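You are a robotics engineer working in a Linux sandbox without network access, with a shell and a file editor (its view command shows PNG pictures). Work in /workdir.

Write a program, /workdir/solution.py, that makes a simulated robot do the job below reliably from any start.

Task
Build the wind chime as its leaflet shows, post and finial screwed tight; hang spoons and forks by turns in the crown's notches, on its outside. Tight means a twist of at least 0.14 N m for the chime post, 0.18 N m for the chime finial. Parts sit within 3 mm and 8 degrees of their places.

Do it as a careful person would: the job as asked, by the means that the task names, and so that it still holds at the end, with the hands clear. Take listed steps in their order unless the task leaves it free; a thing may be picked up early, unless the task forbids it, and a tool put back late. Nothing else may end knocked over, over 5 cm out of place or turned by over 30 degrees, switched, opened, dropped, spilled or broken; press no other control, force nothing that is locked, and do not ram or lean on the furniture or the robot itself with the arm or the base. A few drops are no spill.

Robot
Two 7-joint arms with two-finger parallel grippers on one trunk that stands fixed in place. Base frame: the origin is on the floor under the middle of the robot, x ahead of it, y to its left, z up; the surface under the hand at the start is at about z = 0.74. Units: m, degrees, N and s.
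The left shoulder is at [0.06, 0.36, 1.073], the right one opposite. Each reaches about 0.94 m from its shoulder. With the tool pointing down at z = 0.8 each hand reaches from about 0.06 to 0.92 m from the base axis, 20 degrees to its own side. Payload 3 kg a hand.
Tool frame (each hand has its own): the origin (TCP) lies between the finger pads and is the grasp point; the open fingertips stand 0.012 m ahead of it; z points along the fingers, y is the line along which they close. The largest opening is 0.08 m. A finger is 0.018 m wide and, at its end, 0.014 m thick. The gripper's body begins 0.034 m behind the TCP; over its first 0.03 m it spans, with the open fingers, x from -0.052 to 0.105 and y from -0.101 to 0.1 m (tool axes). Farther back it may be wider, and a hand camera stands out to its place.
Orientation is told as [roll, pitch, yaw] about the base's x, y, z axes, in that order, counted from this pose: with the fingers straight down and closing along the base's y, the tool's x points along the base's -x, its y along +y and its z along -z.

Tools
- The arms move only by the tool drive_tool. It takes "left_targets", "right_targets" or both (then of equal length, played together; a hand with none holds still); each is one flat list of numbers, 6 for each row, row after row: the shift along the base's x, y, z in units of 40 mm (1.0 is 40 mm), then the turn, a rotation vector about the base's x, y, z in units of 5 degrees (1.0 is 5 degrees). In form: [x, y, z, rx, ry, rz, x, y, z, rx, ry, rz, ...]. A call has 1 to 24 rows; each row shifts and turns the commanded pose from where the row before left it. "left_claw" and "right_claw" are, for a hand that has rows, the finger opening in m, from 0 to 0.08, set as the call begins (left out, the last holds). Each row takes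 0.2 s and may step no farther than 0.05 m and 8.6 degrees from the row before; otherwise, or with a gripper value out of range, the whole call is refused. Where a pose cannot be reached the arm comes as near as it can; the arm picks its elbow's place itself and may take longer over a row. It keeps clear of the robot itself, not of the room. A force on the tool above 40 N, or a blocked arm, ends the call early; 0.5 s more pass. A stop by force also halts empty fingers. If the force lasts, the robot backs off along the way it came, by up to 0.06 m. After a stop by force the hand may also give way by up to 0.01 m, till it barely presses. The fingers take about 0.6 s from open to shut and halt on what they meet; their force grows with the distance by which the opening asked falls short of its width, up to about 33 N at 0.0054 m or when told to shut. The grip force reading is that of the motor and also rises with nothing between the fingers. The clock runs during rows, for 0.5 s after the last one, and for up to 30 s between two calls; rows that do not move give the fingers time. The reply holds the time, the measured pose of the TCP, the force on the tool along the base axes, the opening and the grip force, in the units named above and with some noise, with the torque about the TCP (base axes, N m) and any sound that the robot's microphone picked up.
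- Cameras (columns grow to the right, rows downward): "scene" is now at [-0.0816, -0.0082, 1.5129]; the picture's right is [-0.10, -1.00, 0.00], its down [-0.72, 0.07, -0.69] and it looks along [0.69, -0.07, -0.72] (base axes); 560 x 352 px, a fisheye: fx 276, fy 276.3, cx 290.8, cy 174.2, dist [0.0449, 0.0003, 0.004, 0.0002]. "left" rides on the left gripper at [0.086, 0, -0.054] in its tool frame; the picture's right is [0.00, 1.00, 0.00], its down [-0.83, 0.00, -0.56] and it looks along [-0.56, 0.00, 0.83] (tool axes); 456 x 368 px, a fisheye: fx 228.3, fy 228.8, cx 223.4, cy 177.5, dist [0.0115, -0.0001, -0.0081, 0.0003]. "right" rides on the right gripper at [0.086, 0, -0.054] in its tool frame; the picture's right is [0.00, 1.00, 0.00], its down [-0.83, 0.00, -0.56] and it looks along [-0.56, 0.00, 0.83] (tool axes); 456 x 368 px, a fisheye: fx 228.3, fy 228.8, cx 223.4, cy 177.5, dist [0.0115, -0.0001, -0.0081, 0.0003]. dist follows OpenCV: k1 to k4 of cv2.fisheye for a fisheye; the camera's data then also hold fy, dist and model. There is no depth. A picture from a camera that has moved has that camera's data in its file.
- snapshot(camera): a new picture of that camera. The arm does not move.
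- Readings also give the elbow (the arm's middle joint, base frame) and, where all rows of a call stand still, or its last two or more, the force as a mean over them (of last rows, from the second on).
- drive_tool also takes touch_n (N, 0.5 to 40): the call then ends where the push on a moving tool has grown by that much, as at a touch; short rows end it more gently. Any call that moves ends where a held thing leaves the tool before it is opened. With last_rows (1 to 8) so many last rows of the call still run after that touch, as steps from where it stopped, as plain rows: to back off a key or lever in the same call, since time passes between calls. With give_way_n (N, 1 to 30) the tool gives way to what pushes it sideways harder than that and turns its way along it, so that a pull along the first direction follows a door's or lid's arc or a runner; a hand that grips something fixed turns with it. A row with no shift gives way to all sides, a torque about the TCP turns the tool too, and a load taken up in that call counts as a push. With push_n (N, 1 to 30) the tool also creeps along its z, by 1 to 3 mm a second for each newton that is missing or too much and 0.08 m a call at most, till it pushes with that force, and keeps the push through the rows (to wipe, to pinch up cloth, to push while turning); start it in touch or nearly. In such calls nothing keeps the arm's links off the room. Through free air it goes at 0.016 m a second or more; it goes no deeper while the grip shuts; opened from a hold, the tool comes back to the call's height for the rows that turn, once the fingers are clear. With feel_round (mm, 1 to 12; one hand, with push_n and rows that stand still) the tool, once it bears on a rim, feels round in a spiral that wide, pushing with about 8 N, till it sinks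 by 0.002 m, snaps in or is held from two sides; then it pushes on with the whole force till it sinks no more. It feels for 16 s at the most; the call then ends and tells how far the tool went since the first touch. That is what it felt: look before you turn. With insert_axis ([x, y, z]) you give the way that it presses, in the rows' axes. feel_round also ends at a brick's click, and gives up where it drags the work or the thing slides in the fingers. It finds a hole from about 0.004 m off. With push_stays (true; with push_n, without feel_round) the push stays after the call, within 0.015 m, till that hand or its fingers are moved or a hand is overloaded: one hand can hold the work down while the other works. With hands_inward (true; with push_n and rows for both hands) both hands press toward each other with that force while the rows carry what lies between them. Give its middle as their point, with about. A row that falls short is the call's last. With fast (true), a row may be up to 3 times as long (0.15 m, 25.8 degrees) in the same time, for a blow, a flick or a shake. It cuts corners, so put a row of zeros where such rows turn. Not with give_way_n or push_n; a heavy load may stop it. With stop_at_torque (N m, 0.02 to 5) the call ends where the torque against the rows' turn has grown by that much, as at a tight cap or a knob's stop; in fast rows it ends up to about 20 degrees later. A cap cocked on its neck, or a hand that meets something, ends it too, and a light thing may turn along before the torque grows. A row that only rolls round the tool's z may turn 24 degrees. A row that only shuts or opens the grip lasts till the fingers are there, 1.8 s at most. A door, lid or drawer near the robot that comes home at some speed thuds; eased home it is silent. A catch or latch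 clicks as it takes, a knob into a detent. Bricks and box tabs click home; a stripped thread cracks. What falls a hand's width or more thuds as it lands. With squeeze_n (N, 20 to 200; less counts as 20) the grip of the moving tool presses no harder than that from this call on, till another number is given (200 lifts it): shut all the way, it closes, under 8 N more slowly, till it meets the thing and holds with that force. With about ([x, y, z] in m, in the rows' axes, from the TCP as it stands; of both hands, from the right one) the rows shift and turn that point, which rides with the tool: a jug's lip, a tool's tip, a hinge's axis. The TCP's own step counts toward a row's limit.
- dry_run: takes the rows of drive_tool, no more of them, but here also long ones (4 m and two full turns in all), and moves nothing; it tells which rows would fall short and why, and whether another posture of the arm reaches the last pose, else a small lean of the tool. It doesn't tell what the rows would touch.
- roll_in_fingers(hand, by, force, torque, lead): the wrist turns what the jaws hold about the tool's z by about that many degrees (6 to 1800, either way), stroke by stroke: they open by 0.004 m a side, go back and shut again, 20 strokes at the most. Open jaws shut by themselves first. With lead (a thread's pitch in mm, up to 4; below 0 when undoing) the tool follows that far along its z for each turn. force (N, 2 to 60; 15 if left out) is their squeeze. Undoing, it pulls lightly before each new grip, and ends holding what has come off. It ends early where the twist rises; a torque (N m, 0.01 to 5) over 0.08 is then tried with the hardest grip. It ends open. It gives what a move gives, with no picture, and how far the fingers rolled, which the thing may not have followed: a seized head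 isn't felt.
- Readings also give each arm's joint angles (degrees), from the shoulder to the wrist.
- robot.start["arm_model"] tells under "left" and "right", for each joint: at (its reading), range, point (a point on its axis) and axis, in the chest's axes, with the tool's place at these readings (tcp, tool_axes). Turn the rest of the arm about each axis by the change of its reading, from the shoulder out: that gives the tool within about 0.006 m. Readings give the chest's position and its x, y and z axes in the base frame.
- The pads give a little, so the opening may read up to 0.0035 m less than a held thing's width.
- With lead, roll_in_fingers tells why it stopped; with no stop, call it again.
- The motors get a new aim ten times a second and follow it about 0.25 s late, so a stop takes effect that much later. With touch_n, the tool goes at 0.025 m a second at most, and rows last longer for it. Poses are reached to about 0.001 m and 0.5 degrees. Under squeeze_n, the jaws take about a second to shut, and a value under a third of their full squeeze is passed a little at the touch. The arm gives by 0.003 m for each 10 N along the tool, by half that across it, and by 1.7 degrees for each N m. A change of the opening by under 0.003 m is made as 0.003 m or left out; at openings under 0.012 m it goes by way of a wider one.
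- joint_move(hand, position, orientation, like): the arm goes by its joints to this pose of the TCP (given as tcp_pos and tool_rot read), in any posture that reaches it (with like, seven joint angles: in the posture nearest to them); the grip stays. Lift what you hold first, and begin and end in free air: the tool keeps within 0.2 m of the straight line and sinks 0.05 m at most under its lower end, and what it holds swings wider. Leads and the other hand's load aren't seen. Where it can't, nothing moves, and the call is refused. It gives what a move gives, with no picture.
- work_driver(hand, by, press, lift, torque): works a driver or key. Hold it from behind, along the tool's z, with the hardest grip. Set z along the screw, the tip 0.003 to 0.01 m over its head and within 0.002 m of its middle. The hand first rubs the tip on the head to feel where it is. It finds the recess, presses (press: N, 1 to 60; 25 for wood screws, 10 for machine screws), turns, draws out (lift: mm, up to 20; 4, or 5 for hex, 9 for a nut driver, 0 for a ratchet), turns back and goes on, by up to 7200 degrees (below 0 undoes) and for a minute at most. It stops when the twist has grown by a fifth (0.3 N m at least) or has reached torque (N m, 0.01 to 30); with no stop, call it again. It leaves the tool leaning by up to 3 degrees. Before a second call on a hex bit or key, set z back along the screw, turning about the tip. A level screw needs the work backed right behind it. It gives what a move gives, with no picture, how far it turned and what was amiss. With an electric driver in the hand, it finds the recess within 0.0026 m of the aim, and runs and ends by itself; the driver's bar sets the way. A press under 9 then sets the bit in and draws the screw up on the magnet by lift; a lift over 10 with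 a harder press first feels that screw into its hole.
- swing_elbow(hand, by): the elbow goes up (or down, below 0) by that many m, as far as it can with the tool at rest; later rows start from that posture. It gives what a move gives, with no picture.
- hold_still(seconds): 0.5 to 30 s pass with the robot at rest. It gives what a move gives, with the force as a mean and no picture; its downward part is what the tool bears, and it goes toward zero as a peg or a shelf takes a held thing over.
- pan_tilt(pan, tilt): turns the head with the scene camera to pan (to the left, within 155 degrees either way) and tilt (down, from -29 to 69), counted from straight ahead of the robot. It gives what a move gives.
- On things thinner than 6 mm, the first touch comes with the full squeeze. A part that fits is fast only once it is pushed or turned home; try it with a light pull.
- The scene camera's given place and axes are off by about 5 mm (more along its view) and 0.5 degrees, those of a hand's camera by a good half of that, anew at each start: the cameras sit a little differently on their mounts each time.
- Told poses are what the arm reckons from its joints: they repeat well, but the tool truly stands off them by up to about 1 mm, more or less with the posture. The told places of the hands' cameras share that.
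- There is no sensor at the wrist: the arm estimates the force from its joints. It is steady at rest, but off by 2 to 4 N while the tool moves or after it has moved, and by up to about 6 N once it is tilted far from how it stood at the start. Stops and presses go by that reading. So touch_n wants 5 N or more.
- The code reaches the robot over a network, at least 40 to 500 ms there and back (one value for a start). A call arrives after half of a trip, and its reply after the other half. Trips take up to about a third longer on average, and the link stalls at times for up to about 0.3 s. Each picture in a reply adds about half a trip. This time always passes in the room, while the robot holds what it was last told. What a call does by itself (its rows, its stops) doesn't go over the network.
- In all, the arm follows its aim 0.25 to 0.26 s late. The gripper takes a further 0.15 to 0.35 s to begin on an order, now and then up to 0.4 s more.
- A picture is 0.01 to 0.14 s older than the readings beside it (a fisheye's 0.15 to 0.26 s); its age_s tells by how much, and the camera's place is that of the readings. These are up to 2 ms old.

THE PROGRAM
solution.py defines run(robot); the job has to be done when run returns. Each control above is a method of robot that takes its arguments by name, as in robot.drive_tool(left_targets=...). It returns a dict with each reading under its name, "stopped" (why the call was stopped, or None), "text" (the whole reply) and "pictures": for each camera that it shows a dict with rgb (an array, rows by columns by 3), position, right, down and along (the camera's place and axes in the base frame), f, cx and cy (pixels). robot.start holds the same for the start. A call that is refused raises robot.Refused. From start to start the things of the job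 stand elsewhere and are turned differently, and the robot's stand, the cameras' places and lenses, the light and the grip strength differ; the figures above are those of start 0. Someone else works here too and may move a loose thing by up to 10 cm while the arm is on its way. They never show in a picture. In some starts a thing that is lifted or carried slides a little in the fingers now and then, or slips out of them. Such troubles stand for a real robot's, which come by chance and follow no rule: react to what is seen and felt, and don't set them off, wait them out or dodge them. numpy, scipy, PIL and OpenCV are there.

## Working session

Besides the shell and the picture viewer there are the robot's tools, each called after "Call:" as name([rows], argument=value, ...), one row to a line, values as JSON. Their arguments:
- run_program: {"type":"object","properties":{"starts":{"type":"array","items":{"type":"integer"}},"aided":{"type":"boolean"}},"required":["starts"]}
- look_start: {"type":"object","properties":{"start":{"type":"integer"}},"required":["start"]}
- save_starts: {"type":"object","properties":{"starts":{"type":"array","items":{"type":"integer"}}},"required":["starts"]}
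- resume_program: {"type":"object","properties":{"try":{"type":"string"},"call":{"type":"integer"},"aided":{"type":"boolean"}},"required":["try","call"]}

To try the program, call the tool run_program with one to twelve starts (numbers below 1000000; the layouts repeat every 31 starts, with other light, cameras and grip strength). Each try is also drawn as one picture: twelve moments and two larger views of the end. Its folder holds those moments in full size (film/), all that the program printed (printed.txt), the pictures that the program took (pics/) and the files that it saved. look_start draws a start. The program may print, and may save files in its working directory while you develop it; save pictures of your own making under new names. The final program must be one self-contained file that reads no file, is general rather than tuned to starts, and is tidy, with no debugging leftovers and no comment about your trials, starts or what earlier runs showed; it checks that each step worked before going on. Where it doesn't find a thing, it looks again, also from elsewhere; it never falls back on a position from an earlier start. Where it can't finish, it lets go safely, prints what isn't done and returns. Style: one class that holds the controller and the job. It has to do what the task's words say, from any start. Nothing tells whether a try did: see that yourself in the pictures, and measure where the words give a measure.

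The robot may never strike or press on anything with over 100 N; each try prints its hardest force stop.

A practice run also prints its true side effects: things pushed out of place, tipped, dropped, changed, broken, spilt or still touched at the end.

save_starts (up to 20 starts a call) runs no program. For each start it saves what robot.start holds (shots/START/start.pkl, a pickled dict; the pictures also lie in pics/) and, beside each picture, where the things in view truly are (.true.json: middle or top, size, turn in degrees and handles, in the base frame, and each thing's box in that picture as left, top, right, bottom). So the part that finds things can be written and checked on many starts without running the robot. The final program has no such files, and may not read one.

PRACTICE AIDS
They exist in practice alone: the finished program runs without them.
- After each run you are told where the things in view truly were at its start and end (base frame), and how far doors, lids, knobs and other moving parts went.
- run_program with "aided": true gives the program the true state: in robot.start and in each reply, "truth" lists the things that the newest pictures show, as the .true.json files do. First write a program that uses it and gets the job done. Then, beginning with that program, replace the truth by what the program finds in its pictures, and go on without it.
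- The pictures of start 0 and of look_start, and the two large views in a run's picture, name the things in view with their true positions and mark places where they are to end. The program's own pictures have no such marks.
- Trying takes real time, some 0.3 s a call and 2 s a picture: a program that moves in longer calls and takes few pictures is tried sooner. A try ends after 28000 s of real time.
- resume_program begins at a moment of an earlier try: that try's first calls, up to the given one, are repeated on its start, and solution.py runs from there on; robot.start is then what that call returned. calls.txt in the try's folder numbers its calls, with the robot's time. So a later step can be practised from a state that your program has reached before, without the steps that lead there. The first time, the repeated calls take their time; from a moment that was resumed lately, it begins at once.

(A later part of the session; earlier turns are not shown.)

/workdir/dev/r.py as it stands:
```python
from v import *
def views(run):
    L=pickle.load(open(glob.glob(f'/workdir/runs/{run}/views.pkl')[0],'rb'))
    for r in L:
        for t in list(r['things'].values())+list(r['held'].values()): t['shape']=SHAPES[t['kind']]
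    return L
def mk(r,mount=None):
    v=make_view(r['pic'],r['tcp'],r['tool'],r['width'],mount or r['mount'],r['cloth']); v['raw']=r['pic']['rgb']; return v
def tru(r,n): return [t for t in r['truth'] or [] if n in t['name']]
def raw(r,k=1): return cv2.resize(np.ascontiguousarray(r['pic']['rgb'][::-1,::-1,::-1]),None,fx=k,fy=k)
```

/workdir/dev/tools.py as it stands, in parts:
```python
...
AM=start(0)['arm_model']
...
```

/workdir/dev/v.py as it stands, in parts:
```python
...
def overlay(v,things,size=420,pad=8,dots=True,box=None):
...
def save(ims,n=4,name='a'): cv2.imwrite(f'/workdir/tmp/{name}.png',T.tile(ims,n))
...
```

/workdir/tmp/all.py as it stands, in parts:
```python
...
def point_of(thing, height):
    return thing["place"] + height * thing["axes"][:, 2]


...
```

```bash
cd /workdir/runs; F='^ *\.\|^ *view\|stops so far\|cand '; for s in 7 4; do echo == $s; grep -v "$F" 019_start$s/log.txt | cut -c1-150 | head -22; done; echo == 5; grep -B4 -A1 'passed its limit' 019_start5/log.txt | grep -v 'stops so far\|view' | cut -c1-160; echo == 3;  grep -v "$F" 019_start3/log.txt | sed -n '/fit_post/,/stack_part/p' | cut -c1-150 | head -50; grep -h -i -A3 'roll' 01[0-3]_start0/printed.txt | cut -c1-250 | head
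```

```text
== 7
#0 survey
 #2 park right
 #17 calibrate left (crown,foot,tube)
mount left [ 82.36   1.28 -50.07] [0.66, 0.75, 0.68] [0.7998 0.138  0.7475]
 #17 park left
 #33 calibrate right (foot,rack)
mount right [ 85.07  -0.36 -49.22] [0.67, 0.51] [ 0.7562 -0.0967  0.7402]
 #33 park right
#35 place_foot
spot [ 0.6   -0.028  0.74 ] 0.021 0.6338958905056888
 #35 clear_way [0.6, -0.028, 0.74]
  #35 make_room finial . [0.6, -0.028, 0.74]
   #35 study_finial
  finial [0.5993 0.0952 0.7672] -51 143 0.748 0.68
  #42 lay_aside finial [0.6, -0.028, 0.74]
   #42 grasp left finial .
    #42 close_in left finial .
     #42 study_finial
  close finial [0.6002 0.0954 0.7672] [ 0.361 -0.485 -0.797] 0.4
  close finial [0.6003 0.0954 0.7672] [ 0.347 -0.495 -0.797] 0.32
    #49 search left finial
    #55 close_in left finial .
== 4
#0 survey
 #2 park right
 #17 calibrate left (crown,foot,tube)
mount left [ 85.58  -2.57 -48.58] [0.64, 0.71, 0.63] [0.8531 0.1974 0.7476]
 #17 park left
 #33 calibrate right (foot,rack)
mount right [ 84.75  -0.33 -52.72] [0.71, 0.5] [ 0.7787 -0.0266  0.7394]
 #33 park right
#35 place_foot
spot [ 0.652 -0.048  0.74 ] 0.021 0.6691893977044169
 #35 clear_way [0.652, -0.048, 0.74]
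 #35 slide_foot [0.652, -0.048, 0.74]
  #35 grasp right foot .
   #35 close_in right foot .
  close foot [ 0.7803 -0.0277  0.74  ] [0. 0. 1.] 0.65
  close foot [ 0.7803 -0.0275  0.74  ] [0. 0. 1.] 0.56
  close foot [ 0.7804 -0.0276  0.74  ] [0. 0. 1.] 0.24
   #43 search right foot
   #48 close_in right foot .
  close foot [ 0.7803 -0.0278  0.74  ] [0. 0. 1.] 0.65
  close foot [ 0.7803 -0.0277  0.74  ] [0. 0. 1.] 0.57
  close foot [ 0.7803 -0.0278  0.74  ] [0. 0. 1.] 0.25
== 5
      .154 drive l t299 [0.5318, -0.0486, 1.0327] [0.8, 23.9, -136.6] F [0.4, -0.8, -0.7] Tz -0.04 w 0.0398 0.1 q7 -54.1
    >> 154 left hand out of reach, approached as far as the arm can: row 2 (row 2: joint 1 at its end (1 is at the shoulder); short by 0.004 m and 1.0 degrees)
      .155 drive l t304 [0.5731, -0.0147, 0.9046] [2.6, 27.7, -135.5] F [-0.2, -0.9, 0.5] Tz 0.11 w 0.0398 0.1 q7 -49.7
    >> 155 stopped in row 18 (left hand): the force on the tool passed its limit at 51 N (the readings are from after the stop); the commanded pose is now the m
      .157 drive l t306 [0.5727, -0.0151, 0.9048] [2.4, 27.3, -135.5] F [-2.1, -1.1, 3.6] Tz 0.1 w 0.0 19.1 q7 -50.0
      .158 drive l t308 [0.5813, -0.0083, 0.9001] [4.1, 35.9, -140.9] F [-0.6, -0.5, 2.6] Tz 0.04 w 0.0 0.0 q7 -51.2
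    >> 158 stopped in row 7 (left hand): the force on the tool passed its limit at 43 N (the readings are from after the stop); the commanded pose is now the me
--
      .164 drive l t316 [0.5828, -0.0075, 0.8993] [4.0, 37.1, -140.6] F [1.6, -0.5, -0.1] Tz 0.03 w 0.0 19.2 q7 -50.7
      .165 drive l t318 [0.5875, -0.0044, 0.8979] [4.7, 41.6, -146.1] F [1.2, -0.9, 1.7] Tz 0.1 w 0.0 19.8 q7 -52.9
    >> 165 stopped in row 7 (left hand): the force on the tool passed its limit at 48 N (the readings are from after the stop); the commanded pose is now the me
== 3
#108 fit_post
 #108 thread post 0.034 0
  #108 take_part post 0.034
   #108 make_room post . [0.599, -0.1381, 0.7404]
   #108 grasp left post .
    #108 close_in left post .
  close post [0.8388 0.1485 0.7481] [ 0.011 -0.002  1.   ] 0.64
  close post [0.8389 0.1484 0.7482] [ 0.015 -0.003  1.   ] 0.63
  close post [0.8392 0.1483 0.7482] [ 0.017 -0.003  1.   ] 0.64
   #119 check_held left
  held [ 63.32  -0.   205.71] [ 63.22  -0.23 205.68] [-0.293  0.    -0.956] [-0.312 -0.    -0.95 ] 0.67
  #120 sight_tip -42.74 0.034 0
    >> 124 left hand out of reach, approached as far as the arm can: row 1 (row 1: joint 1 at its end (1 is at the shoulder); short by 0.02 m and 0.0 
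    >> 125 left hand out of reach, approached as far as the arm can: row 1 (row 1: joint 1 at its end (1 is at the shoulder); short by 0.03 m and 0.0 
  tip [ 0.5981 -0.1366  0.7401] 0.64
   #126 check_held left
  held [ 63.22   0.   205.68] [ 63.26  -0.2  205.53] [-0.312 -0.    -0.95 ] [-0.317 -0.001 -0.948] 0.7
    >> 128 left hand out of reach, approached as far as the arm can: row 1 (row 1: joint 1 at its end (1 is at the shoulder); short by 0.016 m and 0.0
  #128 peck [0.5981, -0.1366, 0.7741] (-42.74,18.48) -0.003 0.006 0.0007
    >> 129 left hand out of reach, approached as far as the arm can: row 1 (row 1: joint 1 at its end (1 is at the shoulder); short by 0.004 m and 0.0
    >> 130 left hand out of reach, approached as far as the arm can: row 1 (row 1: joint 1 at its end (1 is at the shoulder); short by 0.006 m and 0.0
    >> 131 left hand out of reach, approached as far as the arm can: row 1 (row 1: joint 1 at its end (1 is at the shoulder); short by 0.006 m and 0.0
    >> 132 left hand out of reach, approached as far as the arm can: row 1 (row 1: joint 1 at its end (1 is at the shoulder); short by 0.008 m and 0.0
    >> 133 left hand out of reach, approached as far as the arm can: row 1 (row 1: joint 1 at its end (1 is at the shoulder); short by 0.008 m and 0.0
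  peck -0.003 0 0 [ 1.5 28.1 11. ] [0.0, -2.0, -2.8] False
    >> 136 left hand out of reach, approached as far as the arm can: row 1 (row 1: joint 1 at its end (1 is at the shoulder); short by 0.003 m and 0.0
    >> 137 left hand out of reach, approached as far as the arm can: row 1 (row 1: joint 1 at its end (1 is at the shoulder); short by 0.006 m and 0.0
    >> 138 left hand out of reach, approached as far as the arm can: row 1 (row 1: joint 1 at its end (1 is at the shoulder); short by 0.006 m and 0.0
    >> 139 left hand out of reach, approached as far as the arm can: row 1 (row 1: joint 1 at its end (1 is at the shoulder); short by 0.008 m and 0.0
    >> 140 left hand out of reach, approached as far as the arm can: row 1 (row 1: joint 1 at its end (1 is at the shoulder); short by 0.008 m and 0.0
  peck -0.003 -1 0 [ 0.  21.5 -5.4] [-0.3, -2.2, -3.2] False
 #141 release left
    >> 143 left hand out of reach, approached as far as the arm can: row 5 (row 5: joint 1 at its end (1 is at the shoulder); short by 0.007 m and 0.0
 #143 screw_down 0.243 1440
    >> 144 left hand out of reach, approached as far as the arm can: row 1 (row 1: joint 1 at its end (1 is at the shoulder); short by 0.009 m and 6.0
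    >> 145 left hand out of reach, approached as far as the arm can: row 1 (row 1: joint 1 at its end (1 is at the shoulder); short by 0.005 m and 2.0
    >> 146 left hand out of reach, approached as far as the arm can: row 1 (row 1: joint 1 at its end (1 is at the shoulder); short by 0.007 m and 0.0
    >> 147 left hand out of reach, approached as far as the arm can: row 1 (row 1: joint 1 at its end (1 is at the shoulder); short by 0.007 m and 0.0
    >> 148 left hand out of reach, approached as far as the arm can: row 1 (row 1: joint 1 at its end (1 is at the shoulder); short by 0.006 m and 0.0
    >> 149 left hand out of reach, approached as far as the arm can: row 1 (row 1: joint 1 at its end (1 is at the shoulder); short by 0.006 m and 0.0
    >> 150 fingers rolled: 0.0
    >> 150 strokes: 0
    >> 150 stopped: the jaws are shut, and hold nothing
    >> 151 left hand out of reach, approached as far as the arm can: row 3 (row 3: joint 1 at its end (1 is at the shoulder); short by 0.006 m and 0.0
#151 tighten_post
    >> 152 left hand out of reach, approached as far as the arm can: row 1 (row 1: joint 1 at its end (1 is at the shoulder); short by 0.018 m and 0.0
    >> 153 left hand out of reach, approached as far as the arm can: row 1 (row 1: joint 1 at its end (1 is at the shoulder); short by 0.007 m and 5.0
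    >> 154 left hand out of reach, approached as far as the arm can: row 1 (row 1: joint 1 at its end (1 is at the shoulder); short by 0.007 m and 5.0
    >> 155 left hand out of reach, approached as far as the arm can: row 1 (row 1: joint 1 at its end (1 is at the shoulder); short by 0.008 m and 7.0
    >> 156 left hand out of reach, approached as far as the arm can: row 1 (row 1: joint 1 at its end (1 is at the shoulder); short by 0.012 m and 7.0
roll_in_fingers left t 181.4 [0.6399, -0.0991, 0.9813] [0.0, 0.5, 179.5] F [-1.7, 1.3, 0.2] T [-0.05, -0.17, -0.13] w 0.0147 0.0 stop None
    > fingers rolled: 900.0
    > strokes: 6
    = chime foot [0.639, -0.099, 0.757] 74.0 0 [0.74, 0.774]
    = chime post [0.639, -0.099, 0.878] -73.0 0 [0.762, 0.995]
--
roll_in_fingers left t 196.2 [0.6395, -0.099, 0.9811] [0.0, 0.5, 149.2] F [-1.7, 0.8, -0.7] T [0.09, -0.08, -0.01] w 0.0147 0.1 stop None
    > fingers rolled: 90.0
    > strokes: 2
    = chime foot [0.639, -0.099, 0.757] 74.0 0 [0.74, 0.774]
```

```bash
cd /workdir/dev; python - <<'E'
import tools as T, numpy as np
for h in ('left','right'):
    m=T.AM[h]; print(h,m['range']); print(np.round(m['point'],3).tolist()); print(np.round(m['axis'],2).tolist(), m['at'])
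E
cat kin.py; cd ../runs; grep -c 'out of reach' 019*/log.txt 018*/log.txt; grep -n 'out of reach' 019_start5/log.txt 019_start0/log.txt| cut -c1-200 | head -20; sed -n 1,3p 019_start3/calls.txt | cut -c1-200; grep '^ *\.' 019_start3/log.txt | sed -n '25,125p' | grep ' l ' | awk 'NR%2==0' | cut -c1-140 | sed 's/F \[.*q7/q7/'
```

```text
left [[-164.0, 164.0], [-99.0, 99.0], [-164.0, 164.0], [6.0, 174.0], [-164.0, 164.0], [-33.0, 179.0], [-209.0, 119.0]]
[[0.06, 0.36, 0.0], [0.06, 0.36, 0.0], [-0.021, 0.38, 0.305], [0.052, 0.35, 0.326], [0.399, 0.215, 0.201], [0.399, 0.215, 0.201], [0.481, 0.184, 0.094]]
[[0.0, 0.0, -1.0], [0.25, 0.97, 0.0], [0.26, -0.06, -0.96], [0.37, 0.93, 0.04], [-0.8, 0.3, 0.51], [0.35, 0.94, 0.0], [0.0, -0.0, 1.0]] [14.19, -15.38, 8.04, 136.02, 2.47, 59.32, 20.58]
right [[-164.0, 164.0], [-99.0, 99.0], [-164.0, 164.0], [6.0, 174.0], [-164.0, 164.0], [-33.0, 179.0], [-209.0, 119.0]]
[[0.06, -0.36, 0.0], [0.06, -0.36, 0.0], [0.024, -0.363, 0.314], [0.106, -0.352, 0.323], [0.483, -0.304, 0.224], [0.483, -0.304, 0.224], [0.57, -0.293, 0.117]]
[[0.0, 0.0, 1.0], [-0.09, 1.0, 0.0], [-0.11, -0.01, 0.99], [-0.13, 0.99, -0.0], [0.89, 0.11, -0.45], [-0.13, 0.99, 0.0], [-0.0, 0.0, -1.0]] [5.04, -6.48, 2.38, 123.3, 0.3, 63.19, 7.3]
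def skew(a): return np.array([[0,-a[2],a[1]],[a[2],0,-a[0]],[-a[1],a[0],0]])
class Arm:
    def __init__(s,m,chest):
        s.at=np.array(m['at']); s.lo,s.hi=np.array(m['range']).T
        s.point=np.array(m['point'])+chest; s.axis=np.array(m['axis']); s.axis/=np.linalg.norm(s.axis,axis=1)[:,None]
        s.tcp=np.array(m['tcp'])+chest; s.tool=Rot.from_matrix(np.array(m['tool_axes']).T).as_matrix()
        s.K=np.array([skew(a) for a in s.axis]); s.KK=s.K@s.K
    def fk(s,q):
        a=np.radians(q-s.at)[:,None,None]; Rs=np.eye(3)+np.sin(a)*s.K+(1-np.cos(a))*s.KK
        R=np.eye(3); t=np.zeros(3); P=np.empty((7,3)); A=np.empty((7,3))
        for i in range(7):
            P[i]=R@s.point[i]+t; A[i]=R@s.axis[i]; R=R@Rs[i]; t=P[i]-R@s.point[i]
        return R@s.tcp+t,R@s.tool,P,A
    def ik(s,p,R,q,margin=6):
        q=np.array(q,float)
        for _ in range(60):
            a,B,P,A=s.fk(q); e=np.r_[p-a,0.3*cv2.Rodrigues(R@B.T)[0][:,0]]
            if e@e<1e-7: return q
            J=np.vstack([np.cross(A,a-P).T,0.3*A.T])
            g=J.T@e; J[:,((q<=s.lo+margin)&(g<0))|((q>=s.hi-margin)&(g>0))]=0
            d=np.degrees(J.T@np.linalg.solve(J@J.T+2e-4*np.eye(6),e))
            q=np.clip(q+d*min(1,15/np.abs(d).max()),s.lo+margin,s.hi-margin)
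        return None
def aim(az,tilt,flip=False):
    R=rpy(0,-tilt,az)
    return R@np.diag([-1.,-1,1]) if flip else R
019_start0/log.txt:0
019_start3/log.txt:117
019_start4/log.txt:0
019_start5/log.txt:5
019_start7/log.txt:0
018_start0/log.txt:0
018_start3/log.txt:0
018_start5/log.txt:0
018_start7/log.txt:0
019_start5/log.txt:278:    >> 149 left hand out of reach, approached as far as the arm can: row 4 (row 4: joint 1 at its end (1 is at the shoulder); short by 0.014 m and 7.0 degrees)
019_start5/log.txt:280:    >> 150 left hand out of reach, approached as far as the arm can: row 1 (row 1: joint 1 at its end (1 is at the shoulder); short by 0.027 m and 6.0 degrees)
019_start5/log.txt:285:    >> 152 left hand out of reach, approached as far as the arm can: row 2 (row 2: joint 1 at its end (1 is at the shoulder); short by 0.003 m and 1.0 degrees)
019_start5/log.txt:287:    >> 153 left hand out of reach, approached as far as the arm can: row 2 (row 2: joint 1 at its end (1 is at the shoulder); short by 0.003 m and 1.0 degrees)
019_start5/log.txt:289:    >> 154 left hand out of reach, approached as far as the arm can: row 2 (row 2: joint 1 at its end (1 is at the shoulder); short by 0.004 m and 1.0 degrees)
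1 1.0 s drive_tool
2 2.0 s drive_tool
3 3.4 s drive_tool
      .37 drive l t60 [0.5072, -0.0374, 1.0506] [0.2, -0.1, -170.1] q7 -130.4
      .40 drive l t66 [0.5318, -0.053, 0.7983] [-0.2, 0.1, -80.1] q7 -57.5
      .44 drive l t70 [0.5477, -0.0304, 0.8278] [0.0, 0.2, 9.8] q7 21.6
      .46 drive l t79 [0.5276, -0.0314, 0.8281] [-0.1, -0.2, 133.5] q7 -188.4
      .50 drive l t83 [0.5262, -0.031, 0.7532] [0.2, 0.2, 133.6] q7 -189.2
      .53 drive l t85 [0.5254, -0.0312, 0.7532] [0.2, 0.2, 133.6] q7 -189.1
      .55 drive l t87 [0.526, -0.0317, 0.7539] [0.2, 0.2, 133.6] q7 -189.1
      .57 drive l t90 [0.5259, -0.0304, 0.7528] [0.2, 0.2, 134.0] q7 -188.8
      .59 drive l t93 [0.526, -0.0312, 0.7993] [-0.4, 0.1, 134.0] q7 -188.3
      .61 drive l t100 [0.5764, 0.2839, 0.7996] [0.0, 22.5, -18.7] q7 -34.0
      .63 drive l t104 [0.5747, 0.2837, 0.7546] [0.1, 22.1, -18.0] q7 -34.8
      .65 drive l t108 [0.5746, 0.2844, 0.7949] [0.1, 22.1, -17.9] q7 -33.6
      .67 drive l t112 [0.4202, 0.4486, 1.0498] [-0.3, 0.1, -0.1] q7 -40.2
      .99 drive l t166 [0.5991, -0.138, 0.8252] [-0.1, 0.0, -112.8] q7 -89.6
      .103 drive l t173 [0.599, -0.1384, 0.8252] [0.1, 0.1, 27.5] q7 45.1
      .107 drive l t178 [0.5622, -0.1043, 1.0501] [-0.2, -29.9, -42.5] q7 -33.7
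      .109 drive l t186 [0.8418, 0.1489, 1.0496] [0.2, -15.6, -15.4] q7 18.6
      .112 drive l t189 [0.841, 0.1482, 0.9933] [-0.1, -16.2, -14.8] q7 22.0
      .116 drive l t192 [0.8436, 0.1478, 0.9636] [-0.1, -16.1, -15.3] q7 22.0
      .118 drive l t195 [0.8429, 0.1475, 0.9634] [0.0, -16.1, -15.3] q7 22.2
      .121 drive l t198 [0.8423, 0.1476, 1.0141] [-0.1, -16.1, -15.3] q7 20.6
      .124 drive l t202 [0.6226, -0.1073, 1.0142] [-0.2, -17.9, -42.6] q7 32.6
      .128 drive l t204 [0.6192, -0.1094, 1.0143] [0.3, -18.3, -42.7] q7 33.1
      .130 drive l t205 [0.617, -0.1113, 1.0122] [0.2, -18.3, -42.8] q7 33.4
      .132 drive l t207 [0.615, -0.1117, 1.0098] [0.0, -18.5, -42.3] q7 34.2
      .134 drive l t210 [0.6144, -0.1134, 1.0001] [0.0, -18.5, -42.3] q7 34.5
      .136 drive l t212 [0.612, -0.1148, 0.9917] [0.0, -18.5, -42.3] q7 35.2
      .138 drive l t214 [0.6107, -0.1152, 0.9921] [-0.3, -18.7, -41.9] q7 35.8
      .140 drive l t215 [0.6089, -0.1169, 0.9929] [-0.3, -18.6, -41.3] q7 36.6
      .142 drive l t220 [0.6092, -0.1163, 0.9838] [-0.3, -18.6, -41.4] q7 36.8
      .144 drive l t223 [0.6098, -0.1155, 1.0169] [-0.3, -18.6, -41.4] q7 35.8
      .146 drive l t225 [0.6097, -0.1155, 1.0158] [-0.3, -18.6, -41.4] q7 35.8
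      .148 drive l t226 [0.6102, -0.1162, 1.0125] [-0.7, -19.0, -40.7] q7 36.6
      .150 roll_ l t231 [0.6091, -0.1163, 1.0114] [-0.7, -19.0, -40.7] q7 36.8
      .152 drive l t233 [0.6112, -0.1148, 1.0437] [-0.3, -19.3, -40.9] q7 35.1
      .154 drive l t235 [0.6086, -0.1152, 1.0458] [-0.4, -18.8, -44.1] q7 31.3
      .156 drive l t236 [0.6089, -0.1143, 1.0461] [-0.4, -18.3, -44.5] q7 30.6
      .159 drive l t238 [0.6093, -0.1133, 1.045] [-0.4, -18.3, -45.0] q7 30.0
      .161 drive l t241 [0.6088, -0.1145, 1.0006] [5.3, -18.4, -52.7] q7 26.9
```

```bash
cd /workdir/dev && cat > t21.py <<'E'
from r import *
ims=[]
for run in sys.argv[1:]:
    A=views(run); I=[i for i,r in enumerate(A) if r['stage'].endswith('study_finial')][:3]
    if not I: continue
    t=A[I[-1]+1]['things']['finial']
    for i in I+[I[-1]+2]:
        v=mk(A[i]); ims.append(overlay(v,[t],size=300,box=(point_of(t,0.013),0.028*228/np.linalg.norm(v['eye']-t['place']))))
save(ims,4)
E
python t21.py 019_start7 019_start3 019_start5; grep -h '  finial \[' ../runs/019*/log.txt
```

```text
  finial [0.5447 0.073  0.7533] -13 93 0.74 0.7
  finial [0.7511 0.3421 0.7529] -74 92 0.74 0.7
  finial [ 0.5189 -0.0248  0.7576] -46 115 0.74 0.69
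  finial [0.707  0.0581 0.7577] 37 116 0.74 0.72
  finial [0.6711 0.4342 0.7518] -162 83 0.74 0.71
  finial [0.5993 0.0952 0.7672] -51 143 0.748 0.68
  finial [0.6039 0.0893 0.748 ] 91 0 0.748 0.73
```

View /workdir/tmp/a.png

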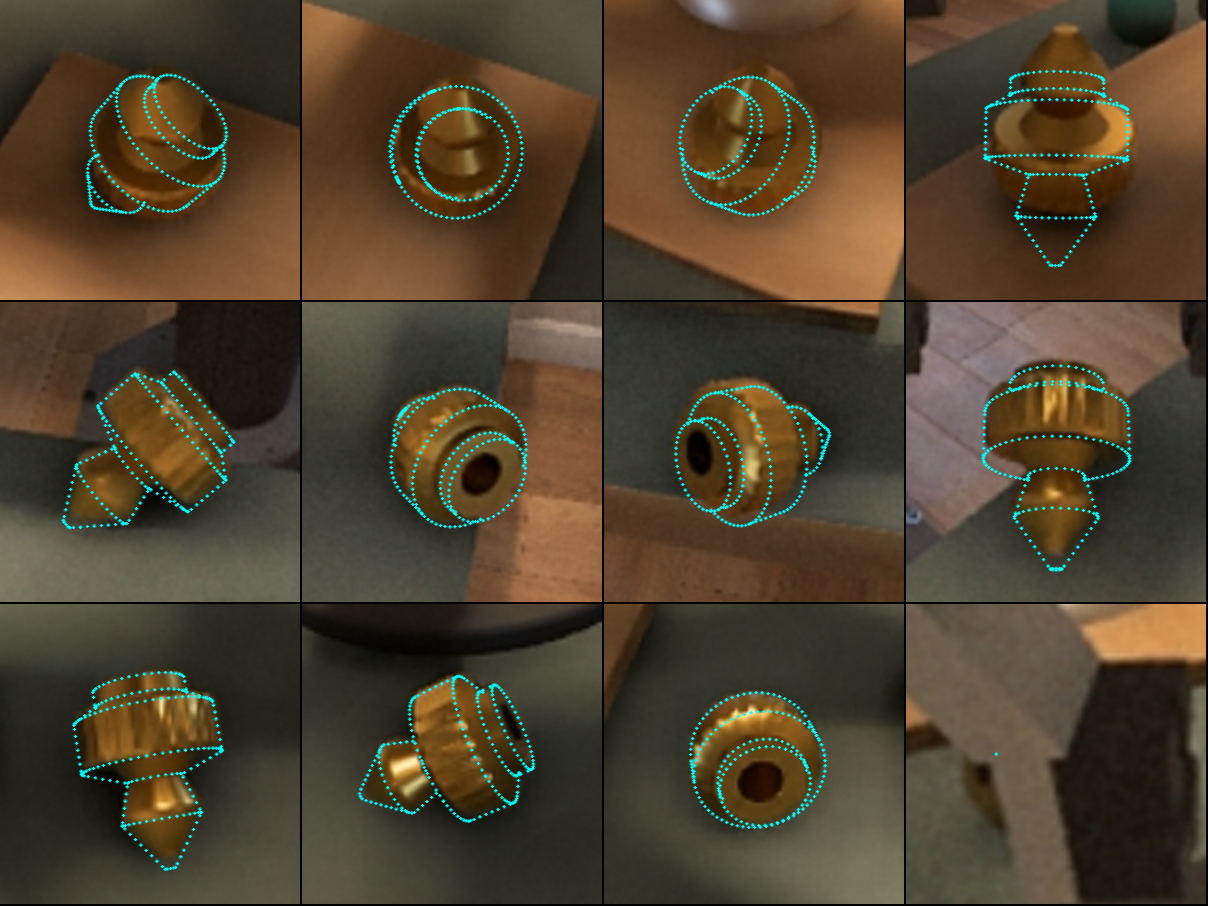

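```bash
cd /workdir; wc -l src/*.py dev/*.py; cat src/a_head.py src/c_shapes.py
```

```text
    52 src/a_head.py
   329 src/b_see.py
    92 src/c_shapes.py
    88 src/d_room.py
   341 src/e_robot.py
   521 src/f_job.py
    45 dev/base.py
    59 dev/debug.py
    11 dev/e1.py
    23 dev/e10.py
    37 dev/e11.py
    19 dev/e2.py
    26 dev/e3.py
    16 dev/e4.py
    13 dev/e5.py
    19 dev/e6.py
    21 dev/e7.py
    43 dev/e8.py
    26 dev/e9.py
    26 dev/kin.py
    72 dev/mock.py
    35 dev/old_shapes.py
    10 dev/r.py
    32 dev/t1.py
     9 dev/t10.py
    19 dev/t11.py
    25 dev/t12.py
    16 dev/t13.py
    18 dev/t14.py
     9 dev/t15.py
    33 dev/t16.py
    12 dev/t17.py
    11 dev/t18.py
    15 dev/t19.py
    41 dev/t2.py
     9 dev/t20.py
     9 dev/t21.py
    19 dev/t3.py
    10 dev/t4.py
    22 dev/t5.py
    15 dev/t6.py
    22 dev/t7.py
    14 dev/t8.py
     5 dev/t9.py
    70 dev/tools.py
    36 dev/v.py
  2395 total
"""Builds the wind chime of the leaflet and hangs its spoons and forks."""
import itertools

import cv2
import numpy as np
from scipy import ndimage, spatial
from scipy.spatial.transform import Rotation

MM = 0.001
TABLE = 0.74
GRID = 0.004
UP = np.array([0.0, 0.0, 1.0])
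FINGERS_DOWN = np.diag([-1.0, 1.0, -1.0])


# ---------------------------------------------------------------- geometry

def unit(v):
    return v / (np.linalg.norm(v, axis=-1, keepdims=True) + 1e-12)


def turn(axis, degrees):
    return cv2.Rodrigues(np.asarray(axis, float) * np.radians(degrees))[0]


def rotation_vector(matrix):
    return Rotation.from_matrix(matrix).as_rotvec(degrees=True)


def heading(degrees):
    return np.array([np.cos(np.radians(degrees)), np.sin(np.radians(degrees)), 0.0])


def bearing(v):
    return np.degrees(np.arctan2(v[1], v[0]))


def wrap(degrees, period=360):
    return (degrees + period / 2) % period - period / 2


def at_height(point, z):
    return np.array([point[0], point[1], z])


def apart(a, b):
    return float(np.hypot(a[0] - b[0], a[1] - b[1]))


def stance(yaw=0.0, lean=0.0):
    """Tool axes with the camera looking toward `yaw` and the fingers leaning that way."""
    return turn(UP, yaw) @ turn([0, 1, 0], -lean) @ FINGERS_DOWN


# ---------------------------------------------------------------- the parts, in mm

def lathe(*profile, bore=False):
    """A turned body from its radii and heights, bottom to top."""
    top = profile[-1][1]
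    end = [(4, top), (4, top - 1)] if bore else [(0, top)]
    return np.array([(0, profile[0][1]), *profile, *end], float) * MM


def slab(corners, origin, first, second, thickness):
    """The edges of a flat polygon of some thickness: two ends and two face normals each."""
    first, second = np.array(first, float), np.array(second, float)
    face = np.cross(first, second)
    points = origin + np.array(corners, float) @ [first, second]
    sides = unit(np.cross(np.roll(points, -1, 0) - points, face))
    half, wires = face * thickness / 2, []
    for i, (a, b) in enumerate(zip(points, np.roll(points, -1, 0))):
        wires += [((a + s * half) * MM, (b + s * half) * MM, s * face, sides[i]) for s in (-1, 1)]
        if thickness > 5:
            wires.append(((a - half) * MM, (a + half) * MM, sides[i - 1], sides[i]))
    return np.array(wires)


def block(middle, size):
    x, y = size[0] / 2, size[1] / 2
    return slab([(-x, -y), (x, -y), (x, y), (-x, y)], np.array(middle), (1, 0, 0), (0, 1, 0), size[2])


def mirrored(half):
    return list(half) + [(-y, z) for y, z in reversed(half)]


def crown_rim():
    """Eight notched sides; the x axis goes through a notch."""
    side = mirrored([(29, 0.5), (29, 13.7), (8.5, 13.7), (6, 8.2)])
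    wires = np.vstack([slab(side, 70 * heading(a), heading(a + 90), UP, 2.5) for a in range(0, 360, 45)])
    return wires[np.abs(wires[:, 0, 2] - wires[:, 1, 2]) < 0.01]


def cutlery(lower):
    """A hanging spoon or fork from the top of its handle down; its hook points along x."""
    handle = [(2.4, -84), (2.8, -58), (4.2, -40), (6.5, -22), (7.4, -14), (7, -4), (4.5, 0)]
    wires = slab(mirrored(lower + handle), np.zeros(3), (0, 1, 0), UP, 2.3)
    wires[:, :2, 0] += np.interp(wires[:, :2, 2], [-0.084, -0.058], [0.008, 0])
    return wires


def rack():
    parts = [block((0, 0, 5), (150, 258, 10))]
    for x in (-40, 40):
        parts.append(slab(mirrored([(119, 120), (119, 132.5)]), np.array([x, 0, 0]), (0, 1, 0), UP, 2.5))
        parts += [block((x, y, 73), (16, 10, 126)) for y in (-124, 124)]
    return np.vstack(parts)


BALL = [(8, 0), (10.2, 2.5), (11.3, 5), (12, 10), (11.3, 15), (10.2, 17.3), (8, 19.6)]
SHAPES = {
    "foot": dict(profile=lathe((68, 0), (68, 6.6), (12, 22), (4, 22), (4, 34)), colour="iron",
                 rings=[(8, (10, 62, 1), (74, 86, -1))]),
    "post": dict(profile=lathe((12, 0), (12, 28), (7.7, 35), (7.7, 50), (3.9, 50), (3.9, 233)), colour="brass",
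                 rings=[(z, (0, 3.5, 1), (16, 24, -1)) for z in (20, 45, 90, 140, 190)]),
    "disc": dict(profile=lathe((41.6, 0), (41.6, 3), (11.8, 3), (11.8, 15.8), bore=True), colour="copper",
                 rings=[(5, (0, 38, 1), (47, 58, -1))]),
    "tube": dict(profile=lathe((7.8, 0), (7.8, 70), bore=True), colour="copper",
                 rings=[(z, (0, 5, 1), (16, 24, -1)) for z in (12, 35, 60)]),
    "bead": dict(profile=lathe(*BALL, bore=True), colour="teal", rings=[(10, (0, 9, 1), (18, 26, -0.7))]),
    "crown": dict(profile=lathe((11.8, 0), (11.8, 18), bore=True), wires=crown_rim(), colour="copper",
                  rings=[(9, (67, 77, 1), (0, 10, 0.4), (84, 95, -1), (30, 58, -0.4))]),
    "dome": dict(profile=lathe((29.5, 0), (29.5, 1.2), (26.5, 7.5), (19.6, 12.8), (9.8, 15.5), (9.8, 26), bore=True),
                 colour="silver", rings=[(12, (0, 24, 1), (36, 46, -1))]),
    "finial": dict(profile=lathe((8.6, 0), (8.6, 3), (13, 5.6), (13, 14.6), (5, 17.5), (7.3, 25), (1, 34)),
                   colour="brass", rings=[(10, (0, 11, 1), (24, 32, -1))]),
    "peg": dict(profile=lathe((3.5, 0), (3.5, 16))),
    "board": dict(wires=block((0, 0, 4), (300, 250, 8)), half=(0.15, 0.125)),
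    "rack": dict(wires=rack(), half=(0.075, 0.129)),
    "spoon": dict(wires=cutlery([(4, -136), (10, -129), (13.5, -114), (10.5, -99), (3, -92)])),
    "fork": dict(wires=cutlery([(9.5, -136), (10.5, -116), (9.5, -100), (3, -91)])),
}

# Height of the grasp point over a thing's base, and the thing's width there.
GRIPS = {"foot": (36, 8), "post": (215, 7.8), "disc": (19, 24), "tube": (68, 16), "bead": (14, 23.5),
         "crown": (18.5, 23.5), "dome": (28, 20), "finial": (11, 26), "spoon": (-2, 14), "fork": (-2, 14)}
# What goes on the post, with the height of its base over the foot's.
STACK = {"disc": 72, "tube": 88, "bead 1": 158, "crown": 178, "bead 2": 196, "dome": 216, "finial": 242}
STUD_TOP, POST_BASE, POST_TOP, KNURL = 0.034, 0.022, 0.255, 0.01
# Where a bore is tried on a tip, in steps ahead of and beside where the tip was seen.
PECKS = [(0, 0), (-1, 0), (1, 0), (0, 1), (0, -1), (-1, -1), (1, 1), (-1, 1), (1, -1), (-2, 0), (2, 0), (0, 2), (0, -2)]
# The tops of the handles in the rack's axes.
SLOTS = {f"{kind} {k + 1}": MM * np.array([x, y - 54 * k, 160])
         for kind, x, y in (("spoon", -44.5, 94.5), ("fork", 35.5, 67.5)) for k in range(4)}
```

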